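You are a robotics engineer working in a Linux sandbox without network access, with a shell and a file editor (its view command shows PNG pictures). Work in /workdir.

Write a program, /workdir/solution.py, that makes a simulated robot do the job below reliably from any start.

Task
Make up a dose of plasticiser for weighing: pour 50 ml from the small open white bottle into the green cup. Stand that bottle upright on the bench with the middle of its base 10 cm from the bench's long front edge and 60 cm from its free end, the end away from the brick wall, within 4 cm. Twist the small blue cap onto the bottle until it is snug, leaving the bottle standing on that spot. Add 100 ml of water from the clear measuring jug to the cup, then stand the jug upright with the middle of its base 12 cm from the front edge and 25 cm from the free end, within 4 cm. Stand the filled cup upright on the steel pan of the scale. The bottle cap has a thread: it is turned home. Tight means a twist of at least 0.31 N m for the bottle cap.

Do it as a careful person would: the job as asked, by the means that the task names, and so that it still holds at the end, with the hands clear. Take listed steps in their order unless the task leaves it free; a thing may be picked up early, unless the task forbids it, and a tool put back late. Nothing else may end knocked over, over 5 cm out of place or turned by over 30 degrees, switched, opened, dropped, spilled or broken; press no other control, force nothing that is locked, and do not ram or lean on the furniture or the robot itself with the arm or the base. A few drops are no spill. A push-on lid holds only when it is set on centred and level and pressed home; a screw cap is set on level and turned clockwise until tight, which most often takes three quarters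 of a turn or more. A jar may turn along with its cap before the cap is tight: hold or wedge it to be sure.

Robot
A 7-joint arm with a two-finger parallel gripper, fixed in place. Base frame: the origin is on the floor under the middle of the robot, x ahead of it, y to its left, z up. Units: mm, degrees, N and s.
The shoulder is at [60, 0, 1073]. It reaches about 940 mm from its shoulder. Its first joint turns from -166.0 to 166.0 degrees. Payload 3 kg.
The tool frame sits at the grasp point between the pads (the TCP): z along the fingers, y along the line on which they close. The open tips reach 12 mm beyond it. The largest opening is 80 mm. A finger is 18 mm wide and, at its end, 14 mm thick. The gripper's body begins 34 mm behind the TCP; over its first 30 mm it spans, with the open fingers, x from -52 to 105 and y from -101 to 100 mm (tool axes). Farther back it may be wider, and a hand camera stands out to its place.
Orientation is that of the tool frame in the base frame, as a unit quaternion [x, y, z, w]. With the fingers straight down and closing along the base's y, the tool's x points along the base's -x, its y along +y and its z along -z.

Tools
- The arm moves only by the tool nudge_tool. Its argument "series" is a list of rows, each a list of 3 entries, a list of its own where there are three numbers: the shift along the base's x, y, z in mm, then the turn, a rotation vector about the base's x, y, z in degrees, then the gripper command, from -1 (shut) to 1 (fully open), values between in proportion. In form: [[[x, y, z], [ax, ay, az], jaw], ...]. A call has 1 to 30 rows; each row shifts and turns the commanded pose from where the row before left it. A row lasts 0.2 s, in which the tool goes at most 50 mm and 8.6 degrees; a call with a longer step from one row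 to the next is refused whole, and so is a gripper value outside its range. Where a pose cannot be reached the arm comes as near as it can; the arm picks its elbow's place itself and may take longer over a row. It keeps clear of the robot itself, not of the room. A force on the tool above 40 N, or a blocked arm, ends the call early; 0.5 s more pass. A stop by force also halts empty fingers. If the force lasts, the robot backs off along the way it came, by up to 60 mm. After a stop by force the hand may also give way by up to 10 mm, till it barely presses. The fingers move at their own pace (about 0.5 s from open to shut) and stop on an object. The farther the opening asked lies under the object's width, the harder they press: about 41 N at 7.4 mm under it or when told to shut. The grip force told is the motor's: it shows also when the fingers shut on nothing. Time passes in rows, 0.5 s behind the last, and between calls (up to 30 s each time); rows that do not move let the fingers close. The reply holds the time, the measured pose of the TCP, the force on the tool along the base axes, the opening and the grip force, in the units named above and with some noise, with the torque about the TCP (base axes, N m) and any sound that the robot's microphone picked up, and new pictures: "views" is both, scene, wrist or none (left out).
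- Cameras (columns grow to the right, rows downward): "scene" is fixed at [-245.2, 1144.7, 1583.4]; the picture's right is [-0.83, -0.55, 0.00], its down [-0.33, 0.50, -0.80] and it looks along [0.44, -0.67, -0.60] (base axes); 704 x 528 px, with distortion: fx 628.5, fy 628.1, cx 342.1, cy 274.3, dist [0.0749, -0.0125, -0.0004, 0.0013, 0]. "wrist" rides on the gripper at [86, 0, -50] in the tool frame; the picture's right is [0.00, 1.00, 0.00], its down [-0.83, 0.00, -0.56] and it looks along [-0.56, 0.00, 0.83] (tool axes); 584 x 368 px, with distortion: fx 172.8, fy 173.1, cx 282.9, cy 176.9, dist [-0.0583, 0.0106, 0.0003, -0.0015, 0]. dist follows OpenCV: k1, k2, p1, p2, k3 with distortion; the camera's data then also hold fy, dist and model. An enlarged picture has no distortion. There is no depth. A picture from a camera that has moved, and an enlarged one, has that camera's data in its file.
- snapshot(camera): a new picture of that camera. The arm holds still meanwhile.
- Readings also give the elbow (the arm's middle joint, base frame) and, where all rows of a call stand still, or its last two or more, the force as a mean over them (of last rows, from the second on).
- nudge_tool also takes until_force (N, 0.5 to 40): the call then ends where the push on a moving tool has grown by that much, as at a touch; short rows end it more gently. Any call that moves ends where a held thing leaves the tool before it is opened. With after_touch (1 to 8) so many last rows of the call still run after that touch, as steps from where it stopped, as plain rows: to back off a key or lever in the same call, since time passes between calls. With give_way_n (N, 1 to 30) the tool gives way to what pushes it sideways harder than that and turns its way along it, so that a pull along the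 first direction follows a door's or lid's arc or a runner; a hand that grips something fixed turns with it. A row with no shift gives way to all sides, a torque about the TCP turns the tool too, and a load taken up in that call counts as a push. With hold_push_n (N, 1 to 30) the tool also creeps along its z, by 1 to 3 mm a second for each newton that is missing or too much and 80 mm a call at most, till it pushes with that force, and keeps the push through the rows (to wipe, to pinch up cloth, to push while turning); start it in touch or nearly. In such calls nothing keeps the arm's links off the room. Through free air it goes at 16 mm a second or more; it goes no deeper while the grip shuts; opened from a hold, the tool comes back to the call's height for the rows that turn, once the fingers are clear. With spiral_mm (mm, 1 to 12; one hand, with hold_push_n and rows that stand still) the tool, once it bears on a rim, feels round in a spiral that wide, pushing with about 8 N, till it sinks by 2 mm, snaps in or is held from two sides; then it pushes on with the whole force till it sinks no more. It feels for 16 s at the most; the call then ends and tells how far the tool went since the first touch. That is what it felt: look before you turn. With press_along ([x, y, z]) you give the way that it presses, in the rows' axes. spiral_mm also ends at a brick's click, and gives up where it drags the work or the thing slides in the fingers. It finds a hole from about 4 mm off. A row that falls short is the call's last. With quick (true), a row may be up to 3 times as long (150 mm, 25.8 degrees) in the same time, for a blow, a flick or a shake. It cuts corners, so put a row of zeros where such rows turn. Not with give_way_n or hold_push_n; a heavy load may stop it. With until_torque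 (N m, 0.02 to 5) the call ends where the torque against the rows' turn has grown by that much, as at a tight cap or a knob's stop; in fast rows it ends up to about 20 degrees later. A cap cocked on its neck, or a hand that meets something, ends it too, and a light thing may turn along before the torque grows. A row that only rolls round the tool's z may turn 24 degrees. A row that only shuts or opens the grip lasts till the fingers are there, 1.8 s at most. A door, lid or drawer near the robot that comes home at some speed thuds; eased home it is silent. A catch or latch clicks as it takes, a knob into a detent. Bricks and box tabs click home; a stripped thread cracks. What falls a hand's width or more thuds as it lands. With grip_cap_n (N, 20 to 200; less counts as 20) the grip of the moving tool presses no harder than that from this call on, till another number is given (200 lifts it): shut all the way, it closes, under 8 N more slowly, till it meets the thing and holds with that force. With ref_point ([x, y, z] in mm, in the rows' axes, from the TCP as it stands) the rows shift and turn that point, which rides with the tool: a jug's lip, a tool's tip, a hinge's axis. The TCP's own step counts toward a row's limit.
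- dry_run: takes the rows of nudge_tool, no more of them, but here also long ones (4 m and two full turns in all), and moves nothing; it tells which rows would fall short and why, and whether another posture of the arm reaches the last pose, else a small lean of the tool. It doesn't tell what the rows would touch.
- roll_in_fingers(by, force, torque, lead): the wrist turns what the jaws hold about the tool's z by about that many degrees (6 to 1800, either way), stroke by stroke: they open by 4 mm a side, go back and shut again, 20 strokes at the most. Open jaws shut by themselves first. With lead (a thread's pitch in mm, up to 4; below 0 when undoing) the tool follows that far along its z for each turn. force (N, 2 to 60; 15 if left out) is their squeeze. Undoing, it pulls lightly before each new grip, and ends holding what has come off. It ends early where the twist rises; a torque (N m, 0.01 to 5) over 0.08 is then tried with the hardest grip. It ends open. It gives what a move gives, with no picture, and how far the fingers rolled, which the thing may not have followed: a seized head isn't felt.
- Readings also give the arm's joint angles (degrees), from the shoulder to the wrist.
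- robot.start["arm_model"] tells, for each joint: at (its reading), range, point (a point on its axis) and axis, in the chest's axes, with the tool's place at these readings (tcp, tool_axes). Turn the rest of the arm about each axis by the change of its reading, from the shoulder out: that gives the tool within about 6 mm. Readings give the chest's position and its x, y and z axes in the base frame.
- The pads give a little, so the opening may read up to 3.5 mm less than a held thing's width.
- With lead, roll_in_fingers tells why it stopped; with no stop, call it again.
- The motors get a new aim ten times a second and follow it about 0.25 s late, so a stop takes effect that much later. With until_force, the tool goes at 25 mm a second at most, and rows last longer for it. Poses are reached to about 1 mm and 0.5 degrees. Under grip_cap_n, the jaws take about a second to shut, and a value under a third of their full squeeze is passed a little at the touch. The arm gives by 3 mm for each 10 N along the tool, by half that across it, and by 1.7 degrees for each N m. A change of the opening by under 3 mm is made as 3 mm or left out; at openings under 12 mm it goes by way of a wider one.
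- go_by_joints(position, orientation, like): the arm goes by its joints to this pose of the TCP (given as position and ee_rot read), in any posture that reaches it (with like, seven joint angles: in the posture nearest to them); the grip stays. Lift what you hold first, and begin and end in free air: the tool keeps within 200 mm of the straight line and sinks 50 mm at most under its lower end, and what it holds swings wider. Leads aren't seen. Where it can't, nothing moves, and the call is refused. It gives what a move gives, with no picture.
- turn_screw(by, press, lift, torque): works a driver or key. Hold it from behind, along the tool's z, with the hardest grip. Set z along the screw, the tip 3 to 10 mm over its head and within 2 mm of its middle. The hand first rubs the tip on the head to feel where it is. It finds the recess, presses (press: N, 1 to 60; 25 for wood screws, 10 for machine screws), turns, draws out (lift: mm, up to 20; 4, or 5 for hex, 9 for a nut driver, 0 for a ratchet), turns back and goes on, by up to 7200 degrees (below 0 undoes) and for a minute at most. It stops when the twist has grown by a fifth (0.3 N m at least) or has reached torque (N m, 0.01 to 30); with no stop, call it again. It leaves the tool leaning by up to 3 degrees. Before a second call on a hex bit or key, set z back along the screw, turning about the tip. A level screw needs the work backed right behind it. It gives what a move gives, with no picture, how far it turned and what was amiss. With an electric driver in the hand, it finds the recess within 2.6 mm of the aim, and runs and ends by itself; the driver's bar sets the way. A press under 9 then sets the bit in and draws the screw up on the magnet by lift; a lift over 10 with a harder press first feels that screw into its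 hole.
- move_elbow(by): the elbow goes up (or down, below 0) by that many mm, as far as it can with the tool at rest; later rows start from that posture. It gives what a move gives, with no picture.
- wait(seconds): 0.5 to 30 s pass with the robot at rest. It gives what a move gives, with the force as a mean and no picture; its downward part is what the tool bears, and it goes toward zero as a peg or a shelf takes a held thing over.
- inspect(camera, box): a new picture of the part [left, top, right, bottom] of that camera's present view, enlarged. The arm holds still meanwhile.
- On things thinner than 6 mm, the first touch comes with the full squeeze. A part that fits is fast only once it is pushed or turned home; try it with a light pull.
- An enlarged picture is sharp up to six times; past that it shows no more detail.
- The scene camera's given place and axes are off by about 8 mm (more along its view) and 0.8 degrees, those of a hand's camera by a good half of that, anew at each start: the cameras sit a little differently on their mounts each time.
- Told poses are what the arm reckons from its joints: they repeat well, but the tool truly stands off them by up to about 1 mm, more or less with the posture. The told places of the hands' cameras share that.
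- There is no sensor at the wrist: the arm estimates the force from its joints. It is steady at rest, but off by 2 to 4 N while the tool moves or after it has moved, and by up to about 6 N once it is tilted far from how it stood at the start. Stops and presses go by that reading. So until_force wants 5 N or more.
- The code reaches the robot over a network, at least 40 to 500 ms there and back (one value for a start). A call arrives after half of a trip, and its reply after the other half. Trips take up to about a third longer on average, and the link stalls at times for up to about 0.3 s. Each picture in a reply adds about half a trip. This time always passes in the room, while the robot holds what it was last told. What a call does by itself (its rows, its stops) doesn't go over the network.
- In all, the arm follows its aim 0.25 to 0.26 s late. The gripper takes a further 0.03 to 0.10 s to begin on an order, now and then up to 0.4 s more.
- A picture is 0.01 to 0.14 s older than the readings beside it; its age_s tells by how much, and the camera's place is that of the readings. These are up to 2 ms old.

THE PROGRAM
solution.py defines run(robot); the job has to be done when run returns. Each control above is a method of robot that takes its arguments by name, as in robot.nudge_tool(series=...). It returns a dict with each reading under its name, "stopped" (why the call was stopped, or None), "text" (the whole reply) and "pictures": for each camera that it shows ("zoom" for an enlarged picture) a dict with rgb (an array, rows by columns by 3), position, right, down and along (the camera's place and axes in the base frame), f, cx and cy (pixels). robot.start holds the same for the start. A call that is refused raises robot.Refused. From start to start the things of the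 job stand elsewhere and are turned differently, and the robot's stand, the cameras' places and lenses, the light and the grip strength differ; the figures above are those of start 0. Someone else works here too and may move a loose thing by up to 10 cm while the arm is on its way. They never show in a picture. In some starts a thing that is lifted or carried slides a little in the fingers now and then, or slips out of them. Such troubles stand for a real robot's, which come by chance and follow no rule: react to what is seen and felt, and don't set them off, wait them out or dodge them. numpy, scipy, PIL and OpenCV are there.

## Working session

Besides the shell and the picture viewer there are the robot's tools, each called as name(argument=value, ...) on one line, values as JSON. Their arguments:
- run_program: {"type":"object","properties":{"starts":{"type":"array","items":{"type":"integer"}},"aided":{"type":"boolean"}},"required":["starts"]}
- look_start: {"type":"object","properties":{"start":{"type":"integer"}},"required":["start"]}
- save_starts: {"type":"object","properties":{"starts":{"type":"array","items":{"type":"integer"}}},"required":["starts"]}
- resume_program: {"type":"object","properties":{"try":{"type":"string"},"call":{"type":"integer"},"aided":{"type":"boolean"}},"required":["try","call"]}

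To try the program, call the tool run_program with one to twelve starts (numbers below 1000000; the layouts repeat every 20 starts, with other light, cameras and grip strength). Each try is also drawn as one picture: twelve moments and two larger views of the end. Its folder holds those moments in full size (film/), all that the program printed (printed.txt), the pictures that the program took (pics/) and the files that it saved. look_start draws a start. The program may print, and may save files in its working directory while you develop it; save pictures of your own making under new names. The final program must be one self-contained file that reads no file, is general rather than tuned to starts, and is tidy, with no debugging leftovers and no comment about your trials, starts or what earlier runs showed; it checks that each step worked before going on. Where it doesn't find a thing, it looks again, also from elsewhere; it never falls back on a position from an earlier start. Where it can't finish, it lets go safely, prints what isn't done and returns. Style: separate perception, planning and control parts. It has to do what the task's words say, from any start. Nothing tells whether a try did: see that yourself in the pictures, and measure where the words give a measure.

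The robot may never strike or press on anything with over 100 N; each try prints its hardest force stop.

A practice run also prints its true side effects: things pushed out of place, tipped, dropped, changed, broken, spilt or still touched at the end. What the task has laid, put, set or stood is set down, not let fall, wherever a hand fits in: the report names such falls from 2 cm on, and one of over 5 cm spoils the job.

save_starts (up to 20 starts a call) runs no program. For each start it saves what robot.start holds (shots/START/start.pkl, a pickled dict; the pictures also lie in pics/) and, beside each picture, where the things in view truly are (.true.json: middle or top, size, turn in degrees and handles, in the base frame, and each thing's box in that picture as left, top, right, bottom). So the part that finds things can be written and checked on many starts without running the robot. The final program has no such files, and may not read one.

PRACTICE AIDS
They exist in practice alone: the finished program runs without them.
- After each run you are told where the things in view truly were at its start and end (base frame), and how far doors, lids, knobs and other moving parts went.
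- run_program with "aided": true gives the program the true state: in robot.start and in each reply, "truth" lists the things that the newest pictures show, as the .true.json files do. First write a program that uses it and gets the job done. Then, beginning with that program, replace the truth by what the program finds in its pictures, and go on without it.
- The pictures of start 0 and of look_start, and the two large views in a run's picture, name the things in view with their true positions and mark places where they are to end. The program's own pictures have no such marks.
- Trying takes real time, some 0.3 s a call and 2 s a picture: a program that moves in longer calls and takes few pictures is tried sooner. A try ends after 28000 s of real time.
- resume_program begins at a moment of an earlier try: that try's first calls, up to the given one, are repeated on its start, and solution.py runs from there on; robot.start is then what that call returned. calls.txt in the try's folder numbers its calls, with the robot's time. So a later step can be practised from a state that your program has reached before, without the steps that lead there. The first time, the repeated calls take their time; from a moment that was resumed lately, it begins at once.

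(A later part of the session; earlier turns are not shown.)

```bash
cd /workdir && grep -v ' fit ' runs/017_start26/notes.txt | cut -c1-170 | head -120
```

```text
35 plan ('bottle', np.float64(0.96), array([-7., -0., 80.]), np.float64(150.0))
43 held bottle [-1.   1.8 -2. ] -1.4 0.64 0.47
44 close bottle True 69.9 23.9
47 held bottle [-0.3  0.  -0.4] -0.3 0.65 0.03
49 held bottle [ 0.  -0.3 -0.4] -0.3 0.64 0.02
56 STEP 1 mm off t 73.8
62 plan ('cap', np.float64(1.0), array([ 0., -0., 14.]), np.float64(195.0))
74 held cap [-0.7  0.9  0.3] -0.3 0.92 0.08
75 close cap True 36.4 24.4
79 mouth [345.17 309.97] [-2.17  0.33] 0.58
81 mouth [346.97 308.52] [-0.37 -1.12] 0.54
82 held cap [0.  0.9 0. ] 0.5 0.93 0.12
86 seated 1005.0000539747938 [0. 0.]
95 twist (70.0, 1.1666666666666667) [346.1, 309.8, 1017.3] [1.1, -3.4, 15.8] [-0.27, 0.37, -0.02] -84.5 37.2
97 twist (70.0, 1.1666666666666667) [346.6, 309.7, 1016.6] [1.7, 0.6, 8.4] [-0.14, 0.37, -0.1] -23.2 37.2
102 twist (70.0, 1.1666666666666667) [346.4, 310.2, 1015.7] [0.8, 0.8, 11.0] [-0.13, 0.01, -0.01] 37.7 37.2
109 twist (70.0, 1.1666666666666667) [346.8, 309.4, 1016.2] [0.7, 1.1, 15.0] [-0.1, 0.28, 0.13] -64.4 36.4
111 twist (70.0, 1.1666666666666667) [346.5, 309.7, 1016.3] [1.8, -2.3, 13.7] [-0.07, 0.27, 0.08] -3.0 36.4
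112 twist (70.0, 1.1666666666666667) [346.7, 310.8, 1016.3] [-0.1, -0.9, 15.0] [0.01, 0.17, 0.07] 58.4 36.4
120 twist (70.0, 1.1666666666666667) [347.3, 310.2, 1017.1] [2.1, 2.1, 11.3] [-0.01, 0.09, 0.05] -62.2 36.6
121 twist (70.0, 1.1666666666666667) [347.5, 310.4, 1017.2] [-0.2, 1.6, 14.2] [0.05, 0.2, 0.06] -1.0 36.6
123 twist (70.0, 1.1666666666666667) [347.4, 309.9, 1017.3] [1.5, 2.0, 13.9] [-0.18, 0.03, -0.03] 60.6 36.6
130 twist (70.0, 1.1666666666666667) [346.7, 310.0, 1017.7] [1.2, 1.3, 14.7] [-0.35, 0.23, 0.05] -62.4 36.9
132 twist (70.0, 1.1666666666666667) [346.7, 310.5, 1017.7] [0.1, -1.0, 14.2] [-0.01, 0.11, 0.07] -0.8 36.9
134 twist (70.0, 1.1666666666666667) [346.8, 309.9, 1017.7] [-0.1, -1.3, 15.6] [-0.01, 0.12, -0.02] 60.6 36.9
141 twist (70.0, 1.1666666666666667) [346.4, 310.5, 1018.5] [1.3, 0.5, 11.9] [0.03, 0.23, -0.04] -62.1 37.0
142 twist (70.0, 1.1666666666666667) [346.6, 310.4, 1018.5] [2.1, 0.5, 18.1] [-0.02, 0.29, 0.05] 0.0 37.0
154 plan ('cap', np.float64(0.99), array([ 0., -0., 14.]), np.float64(15.0))
161 twist (70.0, 1.1666666666666667) [346.9, 308.8, 1016.5] [1.5, 0.2, 12.8] [-0.25, 0.3, 0.2] -83.6 36.6
162 twist (70.0, 1.1666666666666667) [347.4, 310.1, 1016.2] [-0.9, 2.1, 13.9] [-0.15, 0.09, 0.02] -16.4 36.6
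164 twist (70.0, 1.1666666666666667) [347.3, 308.8, 1016.1] [0.9, 0.6, 15.6] [-0.33, 0.25, 0.07] 50.4 36.6
171 twist (70.0, 1.1666666666666667) [347.2, 309.5, 1016.5] [0.0, 0.5, 12.4] [-0.23, 0.3, 0.1] -73.7 36.8
172 twist (70.0, 1.1666666666666667) [347.4, 309.7, 1016.5] [1.2, 0.3, 13.9] [-0.09, -0.06, 0.08] -6.8 36.8
174 twist (70.0, 1.1666666666666667) [347.6, 309.0, 1016.4] [1.4, -0.7, 14.8] [-0.36, 0.12, 0.01] 60.7 36.8
181 twist (70.0, 1.1666666666666667) [347.0, 309.0, 1017.1] [1.2, -2.6, 12.6] [-0.04, 0.39, -0.11] -73.5 36.4
190 STOP stopped in row 2: the force on the tool passed its limit at 41 N (the readings are from af [1.1, -0.1, 1.9]
193 STOP stopped in row 2: the force on the tool passed its limit at 40 N (the readings are from af [0.5, 1.0, 3.4]
195 STOP stopped in row 2: the force on the tool passed its limit at 40 N (the readings are from af [-0.5, -0.1, 2.1]
198 twist (5.0,) [349.6, 315.2, 1015.2] [-6.1, -2.4, 37.0] [0.02, 0.04, 0.13] -141.9 36.6
199 twist (5.0,) [349.9, 315.7, 1015.1] [-1.9, -0.1, 35.1] [0.01, -0.01, 0.22] -137.5 36.6
201 twist (5.0,) [350.7, 316.4, 1015.1] [0.8, 0.9, 37.3] [-0.02, 0.08, 0.32] -132.5 36.6
202 twist (5.0,) [351.1, 316.3, 1015.0] [0.4, 1.8, 37.0] [-0.22, 0.08, 0.35] -127.8 36.6
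203 twist (5.0,) [351.9, 315.7, 1015.0] [0.8, 0.7, 36.8] [-0.03, 0.02, 0.36] -123.1 36.6
204 twist (5.0,) [351.0, 315.6, 1014.9] [-1.3, -2.1, 37.6] [-0.14, 0.11, 0.24] -118.0 36.6
205 twist (5.0,) [351.5, 315.8, 1014.9] [1.0, 0.3, 36.6] [-0.1, 0.04, 0.32] -113.0 36.6
208 STOP stopped in row 2: the force on the tool passed its limit at 40 N (the readings are from af [-1.5, 0.0, 4.4]
208 twist (5.0,) [351.2, 315.6, 1014.8] [-1.5, 0.0, 4.4] [-0.16, 0.06, -0.06] -111.2 36.6
210 STOP stopped in row 2: the force on the tool passed its limit at 40 N (the readings are from af [1.1, -0.5, 4.5]
212 STOP stopped in row 2: the force on the tool passed its limit at 40 N (the readings are from af [0.6, -1.0, 4.9]
214 STOP stopped in row 2: the force on the tool passed its limit at 40 N (the readings are from af [0.2, -2.2, 6.7]
221 STOP stopped in row 2: the force on the tool passed its limit at 41 N (the readings are from af [0.5, -0.4, 4.9]
223 STOP stopped in row 2: the force on the tool passed its limit at 40 N (the readings are from af [-0.8, -0.6, 6.6]
226 twist (5.0,) [356.5, 325.3, 1011.7] [-5.8, -2.6, 35.4] [0.02, 0.25, 0.11] -106.4 37.0
236 STOP stopped in row 2: the force on the tool passed its limit at 40 N (the readings are from af [0.1, -0.2, 6.1]
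239 STOP stopped in row 2: the force on the tool passed its limit at 40 N (the readings are from af [-1.7, -0.6, 7.5]
241 STOP stopped in row 2: the force on the tool passed its limit at 40 N (the readings are from af [0.8, -1.3, 6.8]
243 STOP stopped in row 2: the force on the tool passed its limit at 40 N (the readings are from af [-0.9, -1.7, 7.6]
246 twist (5.0,) [359.5, 332.3, 1010.6] [-6.2, -0.7, 36.8] [-0.08, 0.05, 0.05] -101.5 37.4
```

```bash
cd /workdir && grep -v ' fit ' runs/017_start5/notes.txt | cut -c1-170
```

```text
37 plan ('bottle', np.float64(0.95), array([-7., -0., 80.]), np.float64(135.0))
45 held bottle [ 0.  -1.2 -3.1] -0.5 0.66 0.31
46 close bottle True 68.8 27.6
49 held bottle [0.4 0.3 0.4] -0.5 0.66 0.09
51 held bottle [0.3 0.  0. ] -0.8 0.68 0.07
59 STEP 2 mm off t 88.0
65 plan ('cap', np.float64(1.0), array([ 0., -0., 14.]), np.float64(180.0))
77 held cap [-1.4  0.3  1. ] 0.5 0.91 0.24
78 close cap True 37.1 28.2
82 mouth [406.09 407.77] [-0.8  -0.39] 0.79
84 mouth [407.11 408.41] [0.22 0.25] 0.6
85 held cap [-2.4 -0.3  1.3] -0.6 0.9 0.27
85 SLID
90 seated 1003.5309821711315 [0. 0.]
97 twist (70.0, 1.1666666666666667) [406.6, 409.1, 1015.3] [1.6, 1.9, 8.6] [0.07, 0.08, 0.0] -80.0 36.5
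99 twist (70.0, 1.1666666666666667) [406.8, 408.4, 1014.5] [1.5, -0.3, 13.5] [-0.18, 0.12, -0.03] -10.1 36.5
100 twist (70.0, 1.1666666666666667) [407.3, 408.2, 1013.6] [1.1, -1.1, 12.1] [-0.03, 0.04, 0.08] 60.0 36.5
107 twist (70.0, 1.1666666666666667) [406.1, 409.4, 1014.3] [-1.7, 1.3, 13.4] [0.01, -0.05, 0.04] -79.9 36.8
108 twist (70.0, 1.1666666666666667) [405.8, 409.1, 1014.2] [-1.0, 0.8, 13.1] [-0.07, -0.08, 0.11] -10.1 36.8
119 STOP stopped in row 2: the force on the tool passed its limit at 41 N (the readings are from af [-0.6, -1.3, 4.1]
123 twist (5.0,) [408.7, 413.0, 1010.1] [-4.0, -3.2, 36.6] [-0.12, 0.08, 0.16] -143.8 37.1
126 twist (5.0,) [408.9, 413.5, 1010.0] [-3.1, -1.7, 38.3] [-0.28, 0.07, 0.27] -138.7 37.1
127 twist (5.0,) [409.4, 413.6, 1009.7] [-2.1, 2.3, 37.6] [-0.23, -0.06, 0.31] -133.8 37.1
128 twist (5.0,) [409.9, 413.9, 1009.7] [-1.3, 0.1, 38.1] [-0.36, -0.11, 0.45] -128.7 37.1
129 twist (5.0,) [410.5, 413.7, 1009.6] [2.2, 2.2, 37.1] [-0.52, -0.01, 0.35] -123.7 37.1
130 twist (5.0,) [410.5, 412.5, 1009.6] [0.8, 2.3, 37.9] [-0.59, 0.08, 0.24] -118.6 37.1
131 twist (5.0,) [410.7, 412.4, 1009.5] [0.2, -1.6, 37.8] [-0.63, 0.06, 0.48] -113.4 37.1
132 twist (5.0,) [410.7, 412.9, 1009.5] [-0.4, 0.2, 38.4] [-0.61, 0.08, 0.37] -108.7 37.1
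135 twist (5.0,) [410.6, 412.7, 1009.5] [-0.4, -1.5, 38.4] [-0.63, 0.01, 0.34] -103.3 37.1
137 twist (5.0,) [410.8, 412.6, 1009.5] [2.1, 0.8, 37.9] [-0.57, 0.21, 0.29] -98.7 37.1
138 twist (5.0,) [410.4, 412.5, 1009.5] [-0.5, -2.0, 37.7] [-0.54, 0.26, 0.32] -93.9 37.1
139 twist (5.0,) [409.9, 413.4, 1009.6] [-0.1, -1.9, 37.9] [-0.27, 0.2, 0.42] -88.6 37.1
140 twist (5.0,) [410.0, 413.4, 1009.6] [0.4, 1.8, 36.8] [-0.18, 0.28, 0.26] -83.4 37.1
141 twist (5.0,) [410.3, 413.0, 1009.6] [-2.3, -1.3, 38.1] [-0.28, 0.15, 0.5] -78.7 37.1
142 twist (5.0,) [410.0, 413.5, 1009.6] [-2.0, -1.6, 38.3] [-0.3, 0.05, 0.25] -73.8 37.1
143 twist (5.0,) [410.4, 412.9, 1009.7] [0.6, -1.7, 38.6] [-0.24, 0.26, 0.34] -68.7 37.1
149 STEP 0.36 N m, 4 mm off t 230.1
```

```bash
cd /workdir && cat dev/showlog.py; python3 dev/showlog.py runs/017_start26 83 97 | cut -c1-200; echo; python3 dev/showlog.py runs/017_start26 182 210 | cut -c1-200
```

```text
import pickle,sys,numpy as np
L=pickle.load(open(sys.argv[1]+'/log.pkl','rb')); a=int(sys.argv[2]) if len(sys.argv)>2 else 0; b=int(sys.argv[3]) if len(sys.argv)>3 else len(L)
for i,(n,k,r) in enumerate(L):
    if a<=i<b:
        s=k.get('series'); kk={x:y for x,y in k.items() if x not in('series','position','orientation','like')}
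        print(i,n,(len(s),np.sum([x[0] for x in s],0).round(1).tolist(),np.sum([x[1] for x in s],0).round(0).tolist()) if s else '',kk,r.get('t'),r.get('position'),r.get('force'),r.get('wrist_torque'),r.get('finger_gap'),(r.get('stopped') or '')[:40])
83 nudge_tool (8, [-1.3, -0.4, -41.0], [0.0, 0.0, 0.0]) {} 118.3 [345.9, 309.2, 1032.3] [2.6, -0.3, -0.1] [0.07, 0.4, 0.05] 36.4 
84 nudge_tool (7, [0.0, 0.0, -8.5], [0.0, 0.0, 0.0]) {} 120.3 [346.1, 309.3, 1024.0] [0.7, 0.5, 0.8] [-0.09, 0.25, 0.05] 36.4 
85 nudge_tool (2, [0.0, 0.0, -5.0], [0.0, 0.0, 0.0]) {} 121.3 [345.8, 309.1, 1018.6] [0.4, -1.8, 1.5] [0.12, 0.24, 0.03] 36.4 
86 nudge_tool (2, [0.0, 0.0, -4.7], [0.0, 0.0, 0.0]) {} 122.3 [345.7, 309.0, 1018.5] [-0.1, -2.6, 13.6] [-0.07, 0.34, 0.0] 36.4 
87 nudge_tool (1, [0.0, 0.0, 4.3], [0.0, 0.0, 0.0]) {} 123.0 [346.1, 308.8, 1018.6] [0.6, -0.7, 2.8] [0.03, 0.3, -0.03] 36.4 
88 nudge_tool (2, [0.0, 0.0, 0.0], [0.0, 0.0, 0.0]) {} 124.2 [346.3, 309.1, 1017.9] [1.7, -0.1, -0.3] [0.05, 0.28, -0.06] 57.4 
89 nudge_tool (5, [0.0, 0.0, 5.0], [0.0, 0.0, 16.0]) {} 125.8 [346.2, 309.0, 1023.3] [1.4, -0.3, -2.0] [0.04, 0.2, -0.1] 57.4 
90 nudge_tool (3, [0.0, 0.0, -5.0], [0.0, 0.0, 0.0]) {'until_force': 9.0} 127.0 [346.4, 308.7, 1018.0] [0.8, -0.5, -0.7] [0.11, 0.17, -0.05] 57.4 
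91 nudge_tool (2, [0.0, 0.0, 0.0], [0.0, 0.0, 0.0]) {} 128.7 [346.2, 308.7, 1018.0] [0.5, -0.2, -0.8] [0.09, 0.15, -0.04] 37.2 
92 nudge_tool (2, [0.0, 0.0, -5.8], [0.0, 0.0, 0.0]) {} 129.7 [345.8, 309.2, 1017.8] [-1.4, -1.6, 14.8] [-0.15, 0.06, -0.06] 37.2 
93 nudge_tool (2, [0.0, 0.0, 1.3], [0.0, 0.0, 0.0]) {} 130.7 [346.0, 309.2, 1017.9] [-1.1, -2.1, 10.1] [0.01, 0.08, -0.08] 37.2 
94 nudge_tool (2, [0.0, 0.0, -0.9], [0.0, 0.0, 0.0]) {} 131.7 [345.9, 309.2, 1017.8] [-1.1, -2.8, 12.6] [0.0, 0.06, -0.07] 37.2 
95 nudge_tool (9, [0.0, 0.0, -1.2], [0.0, 0.0, -70.0]) {} 134.1 [346.1, 309.8, 1017.3] [1.1, -3.4, 15.8] [-0.27, 0.37, -0.02] 37.2 
96 nudge_tool (2, [0.0, 0.0, 1.7], [0.0, 0.0, 0.0]) {} 135.1 [346.0, 309.7, 1017.3] [2.3, 0.9, 10.3] [-0.28, 0.33, 0.0] 37.2 

182 nudge_tool (2, [0.0, 0.0, 8.1], [0.0, 0.0, 0.0]) {} 293.7 [346.1, 308.6, 1018.0] [0.1, -0.2, -3.2] [0.07, -0.03, -0.23] 36.4 
183 nudge_tool (2, [0.0, 0.0, 0.0], [0.0, 0.0, 0.0]) {} 294.9 [346.4, 308.5, 1018.9] [0.5, 0.2, -0.5] [0.01, 0.07, -0.27] 57.4 
184 nudge_tool (12, [0.0, 0.0, 3.1], [0.0, 0.0, 77.0]) {} 297.9 [346.4, 308.6, 1022.1] [2.2, 0.3, -0.5] [-0.1, 0.37, -0.06] 57.4 
185 nudge_tool (3, [0.0, 0.0, -5.0], [0.0, 0.0, 0.0]) {'until_force': 9.0} 299.1 [346.4, 308.9, 1017.0] [0.0, 1.1, 0.6] [-0.16, 0.06, -0.03] 57.4 
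186 nudge_tool (2, [0.0, 0.0, 0.0], [0.0, 0.0, 0.0]) {} 300.2 [346.4, 309.0, 1017.0] [0.1, 1.2, 0.6] [-0.16, 0.09, -0.05] 36.6 
187 nudge_tool (2, [0.0, 0.0, -10.0], [0.0, 0.0, 0.0]) {} 301.3 [346.7, 309.0, 1016.9] [-1.1, -1.2, 21.7] [-0.37, 0.27, -0.03] 36.6 
188 nudge_tool (2, [0.0, 0.0, -7.1], [0.0, 0.0, 0.0]) {} 302.3 [347.0, 309.4, 1015.5] [-2.0, -4.0, 33.8] [-0.32, 0.19, -0.03] 36.4 
189 nudge_tool (2, [0.0, 0.0, -1.7], [0.0, 0.0, 0.0]) {} 303.3 [347.2, 309.6, 1015.5] [-2.5, -4.6, 36.3] [-0.33, 0.2, 0.01] 36.4 
190 nudge_tool (2, [0.0, 0.0, -0.5], [0.0, 0.0, 0.0]) {} 304.3 [348.0, 310.8, 1015.7] [1.1, -0.1, 1.9] [0.08, 0.25, -0.02] 36.4 stopped in row 2: the force on the tool 
191 nudge_tool (2, [0.0, 0.0, -10.0], [0.0, 0.0, 0.0]) {} 305.3 [347.9, 310.9, 1015.6] [-3.1, -5.1, 24.3] [-0.1, 0.29, -0.05] 36.4 
192 nudge_tool (2, [0.0, 0.0, -5.9], [0.0, 0.0, 0.0]) {} 306.3 [348.0, 310.9, 1015.5] [-5.0, -5.8, 36.3] [-0.15, 0.24, -0.08] 36.4 
193 nudge_tool (2, [0.0, 0.0, -0.5], [0.0, 0.0, 0.0]) {} 307.3 [348.3, 312.0, 1015.6] [0.5, 1.0, 3.4] [0.04, 0.16, -0.04] 36.4 stopped in row 2: the force on the tool 
194 nudge_tool (2, [0.0, 0.0, -10.0], [0.0, 0.0, 0.0]) {} 308.3 [348.2, 312.2, 1015.5] [-1.7, -1.5, 23.4] [-0.15, 0.35, -0.08] 36.4 
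195 nudge_tool (2, [0.0, 0.0, -6.3], [0.0, 0.0, 0.0]) {} 309.3 [348.5, 313.4, 1015.6] [-0.5, -0.1, 2.1] [0.03, 0.02, -0.07] 36.6 stopped in row 2: the force on the tool 
196 nudge_tool (2, [0.0, 0.0, -10.0], [0.0, 0.0, 0.0]) {} 310.3 [348.4, 313.4, 1015.5] [-2.7, -2.4, 24.6] [-0.18, 0.25, -0.1] 36.6 
197 nudge_tool (2, [0.0, 0.0, -5.8], [0.0, 0.0, 0.0]) {} 311.3 [348.8, 313.8, 1015.4] [-4.3, -4.5, 37.2] [-0.21, 0.22, -0.09] 36.6 
198 nudge_tool (2, [0.0, 0.0, 0.0], [0.0, 0.0, -5.0]) {} 312.3 [349.6, 315.2, 1015.2] [-6.1, -2.4, 37.0] [0.02, 0.04, 0.13] 36.6 
199 nudge_tool (2, [0.0, 0.0, 0.0], [0.0, 0.0, -5.0]) {} 313.3 [349.9, 315.7, 1015.1] [-1.9, -0.1, 35.1] [0.01, -0.01, 0.22] 36.6 
200 nudge_tool (2, [0.0, 0.0, -1.1], [0.0, 0.0, 0.0]) {} 314.3 [350.1, 315.8, 1015.2] [-3.2, -0.8, 38.2] [0.0, 0.02, 0.11] 36.6 
201 nudge_tool (2, [0.0, 0.0, 0.0], [0.0, 0.0, -5.0]) {} 315.3 [350.7, 316.4, 1015.1] [0.8, 0.9, 37.3] [-0.02, 0.08, 0.32] 36.6 
202 nudge_tool (2, [0.0, 0.0, 0.0], [0.0, 0.0, -5.0]) {} 316.3 [351.1, 316.3, 1015.0] [0.4, 1.8, 37.0] [-0.22, 0.08, 0.35] 36.6 
203 nudge_tool (2, [0.0, 0.0, 0.0], [0.0, 0.0, -5.0]) {} 317.2 [351.9, 315.7, 1015.0] [0.8, 0.7, 36.8] [-0.03, 0.02, 0.36] 36.6 
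204 nudge_tool (2, [0.0, 0.0, 0.0], [0.0, 0.0, -5.0]) {} 318.2 [351.0, 315.6, 1014.9] [-1.3, -2.1, 37.6] [-0.14, 0.11, 0.24] 36.6 
205 nudge_tool (2, [0.0, 0.0, 0.0], [0.0, 0.0, -5.0]) {} 319.2 [351.5, 315.8, 1014.9] [1.0, 0.3, 36.6] [-0.1, 0.04, 0.32] 36.6 
206 nudge_tool (2, [0.0, 0.0, -0.4], [0.0, 0.0, 0.0]) {} 320.2 [351.5, 315.7, 1014.9] [0.9, 0.5, 36.2] [-0.1, 0.05, 0.25] 36.6 
207 nudge_tool (2, [0.0, 0.0, -0.6], [0.0, 0.0, 0.0]) {} 321.4 [351.4, 315.7, 1014.9] [2.2, 0.1, 38.3] [-0.12, 0.05, 0.2] 36.6 
208 nudge_tool (2, [0.0, 0.0, 0.0], [0.0, 0.0, -5.0]) {} 322.4 [351.2, 315.6, 1014.8] [-1.5, 0.0, 4.4] [-0.16, 0.06, -0.06] 36.6 stopped in row 2: the force on the tool 
209 nudge_tool (2, [0.0, 0.0, -10.0], [0.0, 0.0, 0.0]) {} 323.3 [351.4, 316.0, 1014.8] [-4.2, -4.9, 26.7] [-0.31, 0.33, -0.09] 36.6 
```

```bash
cd /workdir && python3 dev/showlog.py runs/017_start5 84 127 | cut -c1-200
```

```text
84 inspect  {'camera': 'wrist', 'box': [237, 153, 334, 214]} None None None None None 
85 inspect  {'camera': 'wrist', 'box': [228, 193, 342, 283]} None None None None None 
86 nudge_tool (7, [2.0, 0.4, -39.6], [0.0, -1.0, 0.0]) {} 135.3 [407.9, 408.9, 1033.5] [-0.2, 1.1, 2.4] [0.03, -0.01, 0.05] 36.5 
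87 nudge_tool (7, [0.0, 0.0, -8.5], [0.0, 0.0, 0.0]) {} 137.4 [408.2, 409.2, 1024.5] [-0.3, 1.1, 2.2] [0.09, -0.01, -0.03] 36.5 
88 nudge_tool (2, [0.0, 0.0, -4.4], [0.0, 0.0, 0.0]) {} 138.5 [408.0, 409.1, 1020.7] [-0.4, 0.5, 2.4] [0.11, 0.01, -0.03] 36.5 
89 nudge_tool (2, [0.0, 0.0, -4.3], [0.0, 0.0, 0.0]) {} 139.6 [408.7, 409.2, 1018.4] [0.3, 0.5, 6.9] [-0.02, 0.22, -0.08] 36.5 
90 nudge_tool (2, [0.0, 0.0, -2.3], [0.0, 0.0, 0.0]) {} 140.7 [408.7, 409.1, 1018.4] [0.8, 1.5, 10.6] [-0.06, 0.17, -0.03] 36.5 
91 nudge_tool (1, [0.0, 0.0, 4.0], [0.0, 0.0, 0.0]) {} 141.7 [408.0, 408.6, 1018.4] [0.7, 1.6, 2.2] [0.06, 0.03, 0.06] 36.5 
92 nudge_tool (2, [0.0, 0.0, 0.0], [0.0, 0.0, 0.0]) {} 143.0 [408.0, 408.7, 1018.4] [0.1, 1.0, 1.5] [0.03, 0.05, 0.04] 58.6 
93 nudge_tool (1, [-2.3, -0.4, 3.6], [-0.0, 1.0, 3.0]) {} 143.9 [405.7, 409.0, 1021.6] [-0.2, 1.0, 0.9] [0.0, -0.07, -0.2] 58.6 
94 nudge_tool (3, [0.0, 0.0, -5.0], [0.0, 0.0, 0.0]) {'until_force': 9.0} 145.2 [405.9, 408.9, 1016.2] [-0.7, 1.1, 2.0] [-0.02, 0.07, 0.07] 58.6 
95 nudge_tool (2, [0.0, 0.0, 0.0], [0.0, 0.0, 0.0]) {} 146.6 [405.9, 408.7, 1016.1] [-0.5, 0.7, 1.9] [0.01, 0.04, 0.03] 36.5 
96 nudge_tool (2, [0.0, 0.0, -4.5], [0.0, 0.0, 0.0]) {} 147.7 [406.1, 408.8, 1016.1] [-1.9, -1.1, 10.5] [-0.04, 0.14, 0.08] 36.5 
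97 nudge_tool (9, [0.0, 0.0, -1.2], [0.0, 0.0, -70.0]) {} 150.2 [406.6, 409.1, 1015.3] [1.6, 1.9, 8.6] [0.07, 0.08, 0.0] 36.5 
98 nudge_tool (2, [0.0, 0.0, -1.5], [0.0, 0.0, 0.0]) {} 151.3 [406.6, 409.1, 1015.3] [0.7, 1.2, 10.7] [0.03, 0.13, -0.05] 36.5 
99 nudge_tool (9, [0.0, 0.0, -1.2], [0.0, 0.0, -70.0]) {} 153.9 [406.8, 408.4, 1014.5] [1.5, -0.3, 13.5] [-0.18, 0.12, -0.03] 36.5 
100 nudge_tool (9, [0.0, 0.0, -1.2], [0.0, 0.0, -70.0]) {} 156.7 [407.3, 408.2, 1013.6] [1.1, -1.1, 12.1] [-0.03, 0.04, 0.08] 36.5 
101 nudge_tool (2, [0.0, 0.0, 6.1], [0.0, 0.0, 0.0]) {} 157.8 [406.1, 408.0, 1013.7] [1.2, 0.3, 0.4] [-0.02, 0.07, 0.02] 36.5 
102 nudge_tool (2, [0.0, 0.0, 0.0], [0.0, 0.0, 0.0]) {} 159.2 [405.2, 408.9, 1013.7] [0.9, 0.5, -0.2] [0.08, 0.03, 0.03] 57.6 
103 nudge_tool (29, [0.0, 0.0, 5.9], [0.0, 0.0, 210.0]) {} 165.7 [406.3, 408.7, 1020.2] [-1.1, 0.9, 0.7] [0.02, -0.03, -0.07] 57.6 
104 nudge_tool (3, [0.0, 0.0, -5.0], [0.0, 0.0, 0.0]) {'until_force': 9.0} 167.0 [405.3, 409.1, 1014.9] [-0.4, 1.1, 0.3] [0.04, -0.04, 0.11] 57.6 
105 nudge_tool (2, [0.0, 0.0, 0.0], [0.0, 0.0, 0.0]) {} 168.8 [405.8, 408.3, 1014.9] [-0.4, 0.9, 0.3] [-0.08, -0.05, 0.08] 36.8 
106 nudge_tool (2, [0.0, 0.0, -5.3], [0.0, 0.0, 0.0]) {} 170.0 [405.9, 408.5, 1014.9] [-2.2, -0.8, 10.8] [-0.18, 0.07, 0.07] 36.8 
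107 nudge_tool (9, [0.0, 0.0, -1.2], [0.0, 0.0, -70.0]) {} 172.5 [406.1, 409.4, 1014.3] [-1.7, 1.3, 13.4] [0.01, -0.05, 0.04] 36.8 
108 nudge_tool (9, [0.0, 0.0, -1.2], [0.0, 0.0, -70.0]) {} 175.0 [405.8, 409.1, 1014.2] [-1.0, 0.8, 13.1] [-0.07, -0.08, 0.11] 36.8 
109 nudge_tool (2, [0.0, 0.0, 7.3], [0.0, 0.0, 0.0]) {} 176.9 [405.5, 409.0, 1015.1] [-1.1, 1.4, 0.0] [-0.04, -0.06, -0.09] 36.8 
110 nudge_tool (2, [0.0, 0.0, 0.0], [0.0, 0.0, 0.0]) {} 179.0 [405.5, 409.0, 1015.0] [-1.5, 1.9, 1.0] [-0.23, -0.15, -0.08] 57.9 
111 nudge_tool (20, [0.0, 0.0, 4.6], [0.0, 0.0, 140.0]) {} 183.8 [405.7, 408.9, 1019.8] [-0.5, 1.1, 0.2] [-0.04, -0.06, -0.02] 57.9 
112 nudge_tool (3, [0.0, 0.0, -5.0], [0.0, 0.0, 0.0]) {'until_force': 9.0} 185.2 [405.6, 408.9, 1014.4] [0.2, 0.9, 1.7] [0.08, -0.06, 0.01] 57.9 
113 nudge_tool (2, [0.0, 0.0, 0.0], [0.0, 0.0, 0.0]) {} 186.5 [405.7, 408.8, 1014.6] [0.3, 0.8, 1.8] [0.12, -0.09, 0.05] 37.1 
114 nudge_tool (2, [0.0, 0.0, -10.0], [0.0, 0.0, 0.0]) {} 187.7 [405.8, 409.1, 1014.5] [-2.4, -2.4, 22.1] [0.0, -0.04, -0.06] 37.1 
115 nudge_tool (2, [0.0, 0.0, -6.9], [0.0, 0.0, 0.0]) {} 188.8 [406.8, 409.4, 1011.5] [-2.4, -4.1, 28.4] [0.0, 0.16, 0.11] 37.4 
116 nudge_tool (2, [0.0, 0.0, -4.1], [0.0, 0.0, 0.0]) {} 189.9 [407.1, 410.0, 1009.8] [-2.7, -4.0, 33.3] [0.16, 0.04, 0.11] 37.1 
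117 nudge_tool (2, [0.0, 0.0, -1.9], [0.0, 0.0, 0.0]) {} 191.0 [407.2, 410.1, 1009.7] [-2.3, -4.9, 36.1] [-0.04, 0.14, 0.02] 37.1 
118 nudge_tool (2, [0.0, 0.0, -0.6], [0.0, 0.0, 0.0]) {} 192.1 [407.2, 410.2, 1009.7] [-2.7, -4.3, 36.2] [-0.04, 0.13, 0.13] 37.1 
119 nudge_tool (2, [0.0, 0.0, -0.6], [0.0, 0.0, 0.0]) {} 193.2 [407.9, 411.1, 1009.8] [-0.6, -1.3, 4.1] [-0.05, -0.06, 0.12] 37.1 stopped in row 2: the force on the tool 
120 nudge_tool (2, [0.0, 0.0, -10.0], [0.0, 0.0, 0.0]) {} 194.4 [408.1, 411.2, 1009.7] [-3.1, -4.1, 25.0] [-0.18, 0.03, 0.08] 37.1 
121 nudge_tool (2, [0.0, 0.0, -5.6], [0.0, 0.0, 0.0]) {} 195.5 [408.2, 411.4, 1009.7] [-4.8, -5.9, 35.7] [-0.25, 0.05, 0.08] 37.1 
122 nudge_tool (2, [0.0, 0.0, -0.8], [0.0, 0.0, 0.0]) {} 196.6 [408.3, 411.6, 1009.7] [-4.9, -6.2, 37.5] [-0.24, 0.04, 0.08] 37.1 
123 nudge_tool (2, [0.0, 0.0, 0.0], [0.0, 0.0, -5.0]) {} 197.8 [408.7, 413.0, 1010.1] [-4.0, -3.2, 36.6] [-0.12, 0.08, 0.16] 37.1 
124 nudge_tool (2, [0.0, 0.0, -0.4], [0.0, 0.0, 0.0]) {} 198.9 [408.6, 413.1, 1010.1] [-3.2, -2.9, 36.3] [-0.11, 0.08, 0.11] 37.1 
125 nudge_tool (2, [0.0, 0.0, -0.5], [0.0, 0.0, 0.0]) {} 200.0 [408.7, 413.1, 1010.1] [-3.4, -3.3, 38.3] [-0.13, 0.08, 0.07] 37.1 
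126 nudge_tool (2, [0.0, 0.0, 0.0], [0.0, 0.0, -5.0]) {} 201.1 [408.9, 413.5, 1010.0] [-3.1, -1.7, 38.3] [-0.28, 0.07, 0.27] 37.1 
```

```bash
cd /workdir && python3 dev/showlog.py runs/017_start5 141 149 | cut -c1-160; sed -n 140,148p runs/017_start5/calls.txt | cut -c1-120; cp solution.py /tmp/sol_cap.py; cat > solution.py <<'EOF'
import numpy as np
def run(robot):
    r=robot.start
    def go(dz=0,turn=0,dx=0,dy=0,jaw=-1):
        nonlocal r
        r=robot.nudge_tool(series=[[[dx/2,dy/2,dz/2],[0,0,turn/2],jaw]]*2)
        if r['stopped']: print('stop')
    def truth():
        out=[]
        for cam in ('wrist',):
            t=robot.snapshot(camera=cam).get('truth')
            out.append([(x.get('name'),{k:v for k,v in x.items() if 'turn' in k}) for x in (t if isinstance(t,list) else []) if 'bottle' in str(x.get('name'))] or str(t)[:600])
        print(out)
    def series(label,n,step):
        T=[];F=[]
        for i in range(n):
            go(turn=step); T.append(r['wrist_torque'][2]); F.append(r['force'])
        print(label,'T %.3f +- %.3f'%(np.mean(T[3:]),np.std(T[3:])/np.sqrt(n-3)),np.mean(F,0).round(1),r['position'],r['joint angles'][6])
    def waits(label,n):
        T=[robot.wait(seconds=0.5)['wrist_torque'][2] for i in range(n)]
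        print(label,'wait T %.3f +- %.3f'%(np.mean(T),np.std(T)/np.sqrt(n)))
    truth()
    go(dz=0.5)
    series('37',25,-2); waits('37',12)
    truth()
    go(dz=8.5)
    series('19',25,-2); waits('19',12)
    go(dz=8.5); go(dz=6)
    series('air',25,-2); waits('air',12)
    series('air back',25,2); waits('air',12)
    truth()
EOF
```

```text
141 nudge_tool (2, [0.0, 0.0, 0.0], [0.0, 0.0, -5.0]) {} 218.0 [410.3, 413.0, 1009.6] [-2.3, -1.3, 38.1] [-0.28, 0.15, 0.5] 37.1 
142 nudge_tool (2, [0.0, 0.0, 0.0], [0.0, 0.0, -5.0]) {} 219.1 [410.0, 413.5, 1009.6] [-2.0, -1.6, 38.3] [-0.3, 0.05, 0.25] 37.1 
143 nudge_tool (2, [0.0, 0.0, 0.0], [0.0, 0.0, -5.0]) {} 220.2 [410.4, 412.9, 1009.7] [0.6, -1.7, 38.6] [-0.24, 0.26, 0.34] 37.1 
144 nudge_tool (5, [0.0, 0.0, 17.4], [0.0, 0.0, 0.0]) {} 221.9 [408.7, 411.3, 1010.0] [0.6, -0.1, 4.6] [0.09, -0.04, -0.09] 37.1 
145 nudge_tool (2, [0.0, 0.0, 0.0], [0.0, 0.0, 0.0]) {} 223.3 [408.1, 410.7, 1008.7] [-0.5, 0.2, 2.2] [0.17, 0.03, 0.04] 58.2 
146 nudge_tool (7, [0.0, 0.0, 90.0], [0.0, 0.0, 0.0]) {} 225.4 [408.2, 411.0, 1099.4] [-0.8, 0.5, 0.1] [0.12, -0.01, 0.0] 58.2 
147 go_by_joints  {} 227.8 [429.0, 398.6, 1109.1] [0.0, 1.8, 2.3] [-0.14, -0.09, 0.13] 58.2 
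148 go_by_joints  {} 230.1 [446.4, 393.6, 1130.5] [-0.7, 1.0, -0.9] [-0.09, -0.07, 0.02] 58.2 
140 216.9 s nudge_tool
141 218.0 s nudge_tool
142 219.1 s nudge_tool
143 220.2 s nudge_tool
144 221.9 s nudge_tool
145 223.3 s nudge_tool
146 225.4 s nudge_tool
147 227.8 s go_by_joints
148 230.1 s go_by_joints
```

resume_program(try="017_start5", call=143, aided=true)

```text
start 5: the program ran to its end; ended at 398 s after 155 calls; force stops 1, the hardest at 41 N; side effects: admix bottle/cap is still touched; picture: runs/018_start5/film.png
truly, at the start (base frame, mm): plasticiser bottle middle [547.0, 440.0, 932.0], turned 10.0 degrees; mixing cup middle [280.0, 426.0, 893.0], turned 0.0 degrees; front of the bench top [700.0, 440.0, 850.0], turned 0.0 degrees; measuring jug middle [144.0, 438.0, 922.0], turned -96.0 degrees; bench scale pan top [140.0, 866.0, 955.0], turned 0.0 degrees
truly, at the end (base frame, mm): plasticiser bottle middle [408.0, 411.0, 938.0], turned 128.0 degrees; mixing cup middle [280.0, 426.0, 893.0], turned 0.0 degrees; front of the bench top [700.0, 440.0, 850.0], turned 0.0 degrees; measuring jug middle [144.0, 438.0, 922.0], turned -96.0 degrees; bench scale pan top [140.0, 866.0, 955.0], turned 0.0 degrees; bottle cap middle [409.0, 412.0, 1015.0], turned -72.0 degrees; mortar dropping middle [400.0, 606.0, 861.0], turned 100.0 degrees; masonry sponge middle [270.0, 606.0, 873.0]; half brick middle [520.0, 641.0, 878.0], turned 8.0 degrees; bench scale tare button middle [200.0, 702.0, 914.0], slid to -0.0 (shut 0.0, open 2.0); scrubbing brush middle [97.0, 606.0, 892.0], turned 2.0 degrees; face brick middle [710.0, 651.0, 878.0], turned -4.0 degrees
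truly, parts that move: bench scale tare button slides from 0 (shut) to 2 (open) mm: -0 at the start, -0 to -0 on the way, -0 at the end; mortar pump slides from 0 (shut) to 35 (open) mm: -0 at the start, -0 to -0 on the way, -0 at the end
[[('plasticiser bottle', {}), ('bottle cap', {})]]
37 T 0.320 +- 0.011 [-1.2 -0.5 35.8] [409.6, 413.9, 1009.5] -19.8
37 wait T 0.092 +- 0.026
[[('plasticiser bottle', {}), ('bottle cap', {})]]
19 T 0.168 +- 0.016 [-0.3  0.9 19.1] [409.4, 412.4, 1009.7] 30.4
19 wait T 0.052 +- 0.006
air T -0.028 +- 0.014 [-0.4  1.1  0.5] [408.0, 410.9, 1015.5] 79.2
air wait T -0.055 +- 0.003
air back T -0.024 +- 0.014 [-0.9  0.1  0.9] [407.6, 411.0, 1014.9] 30.3
air wait T 0.077 +- 0.003
[[('plasticiser bottle', {}), ('bottle cap', {})]]
```

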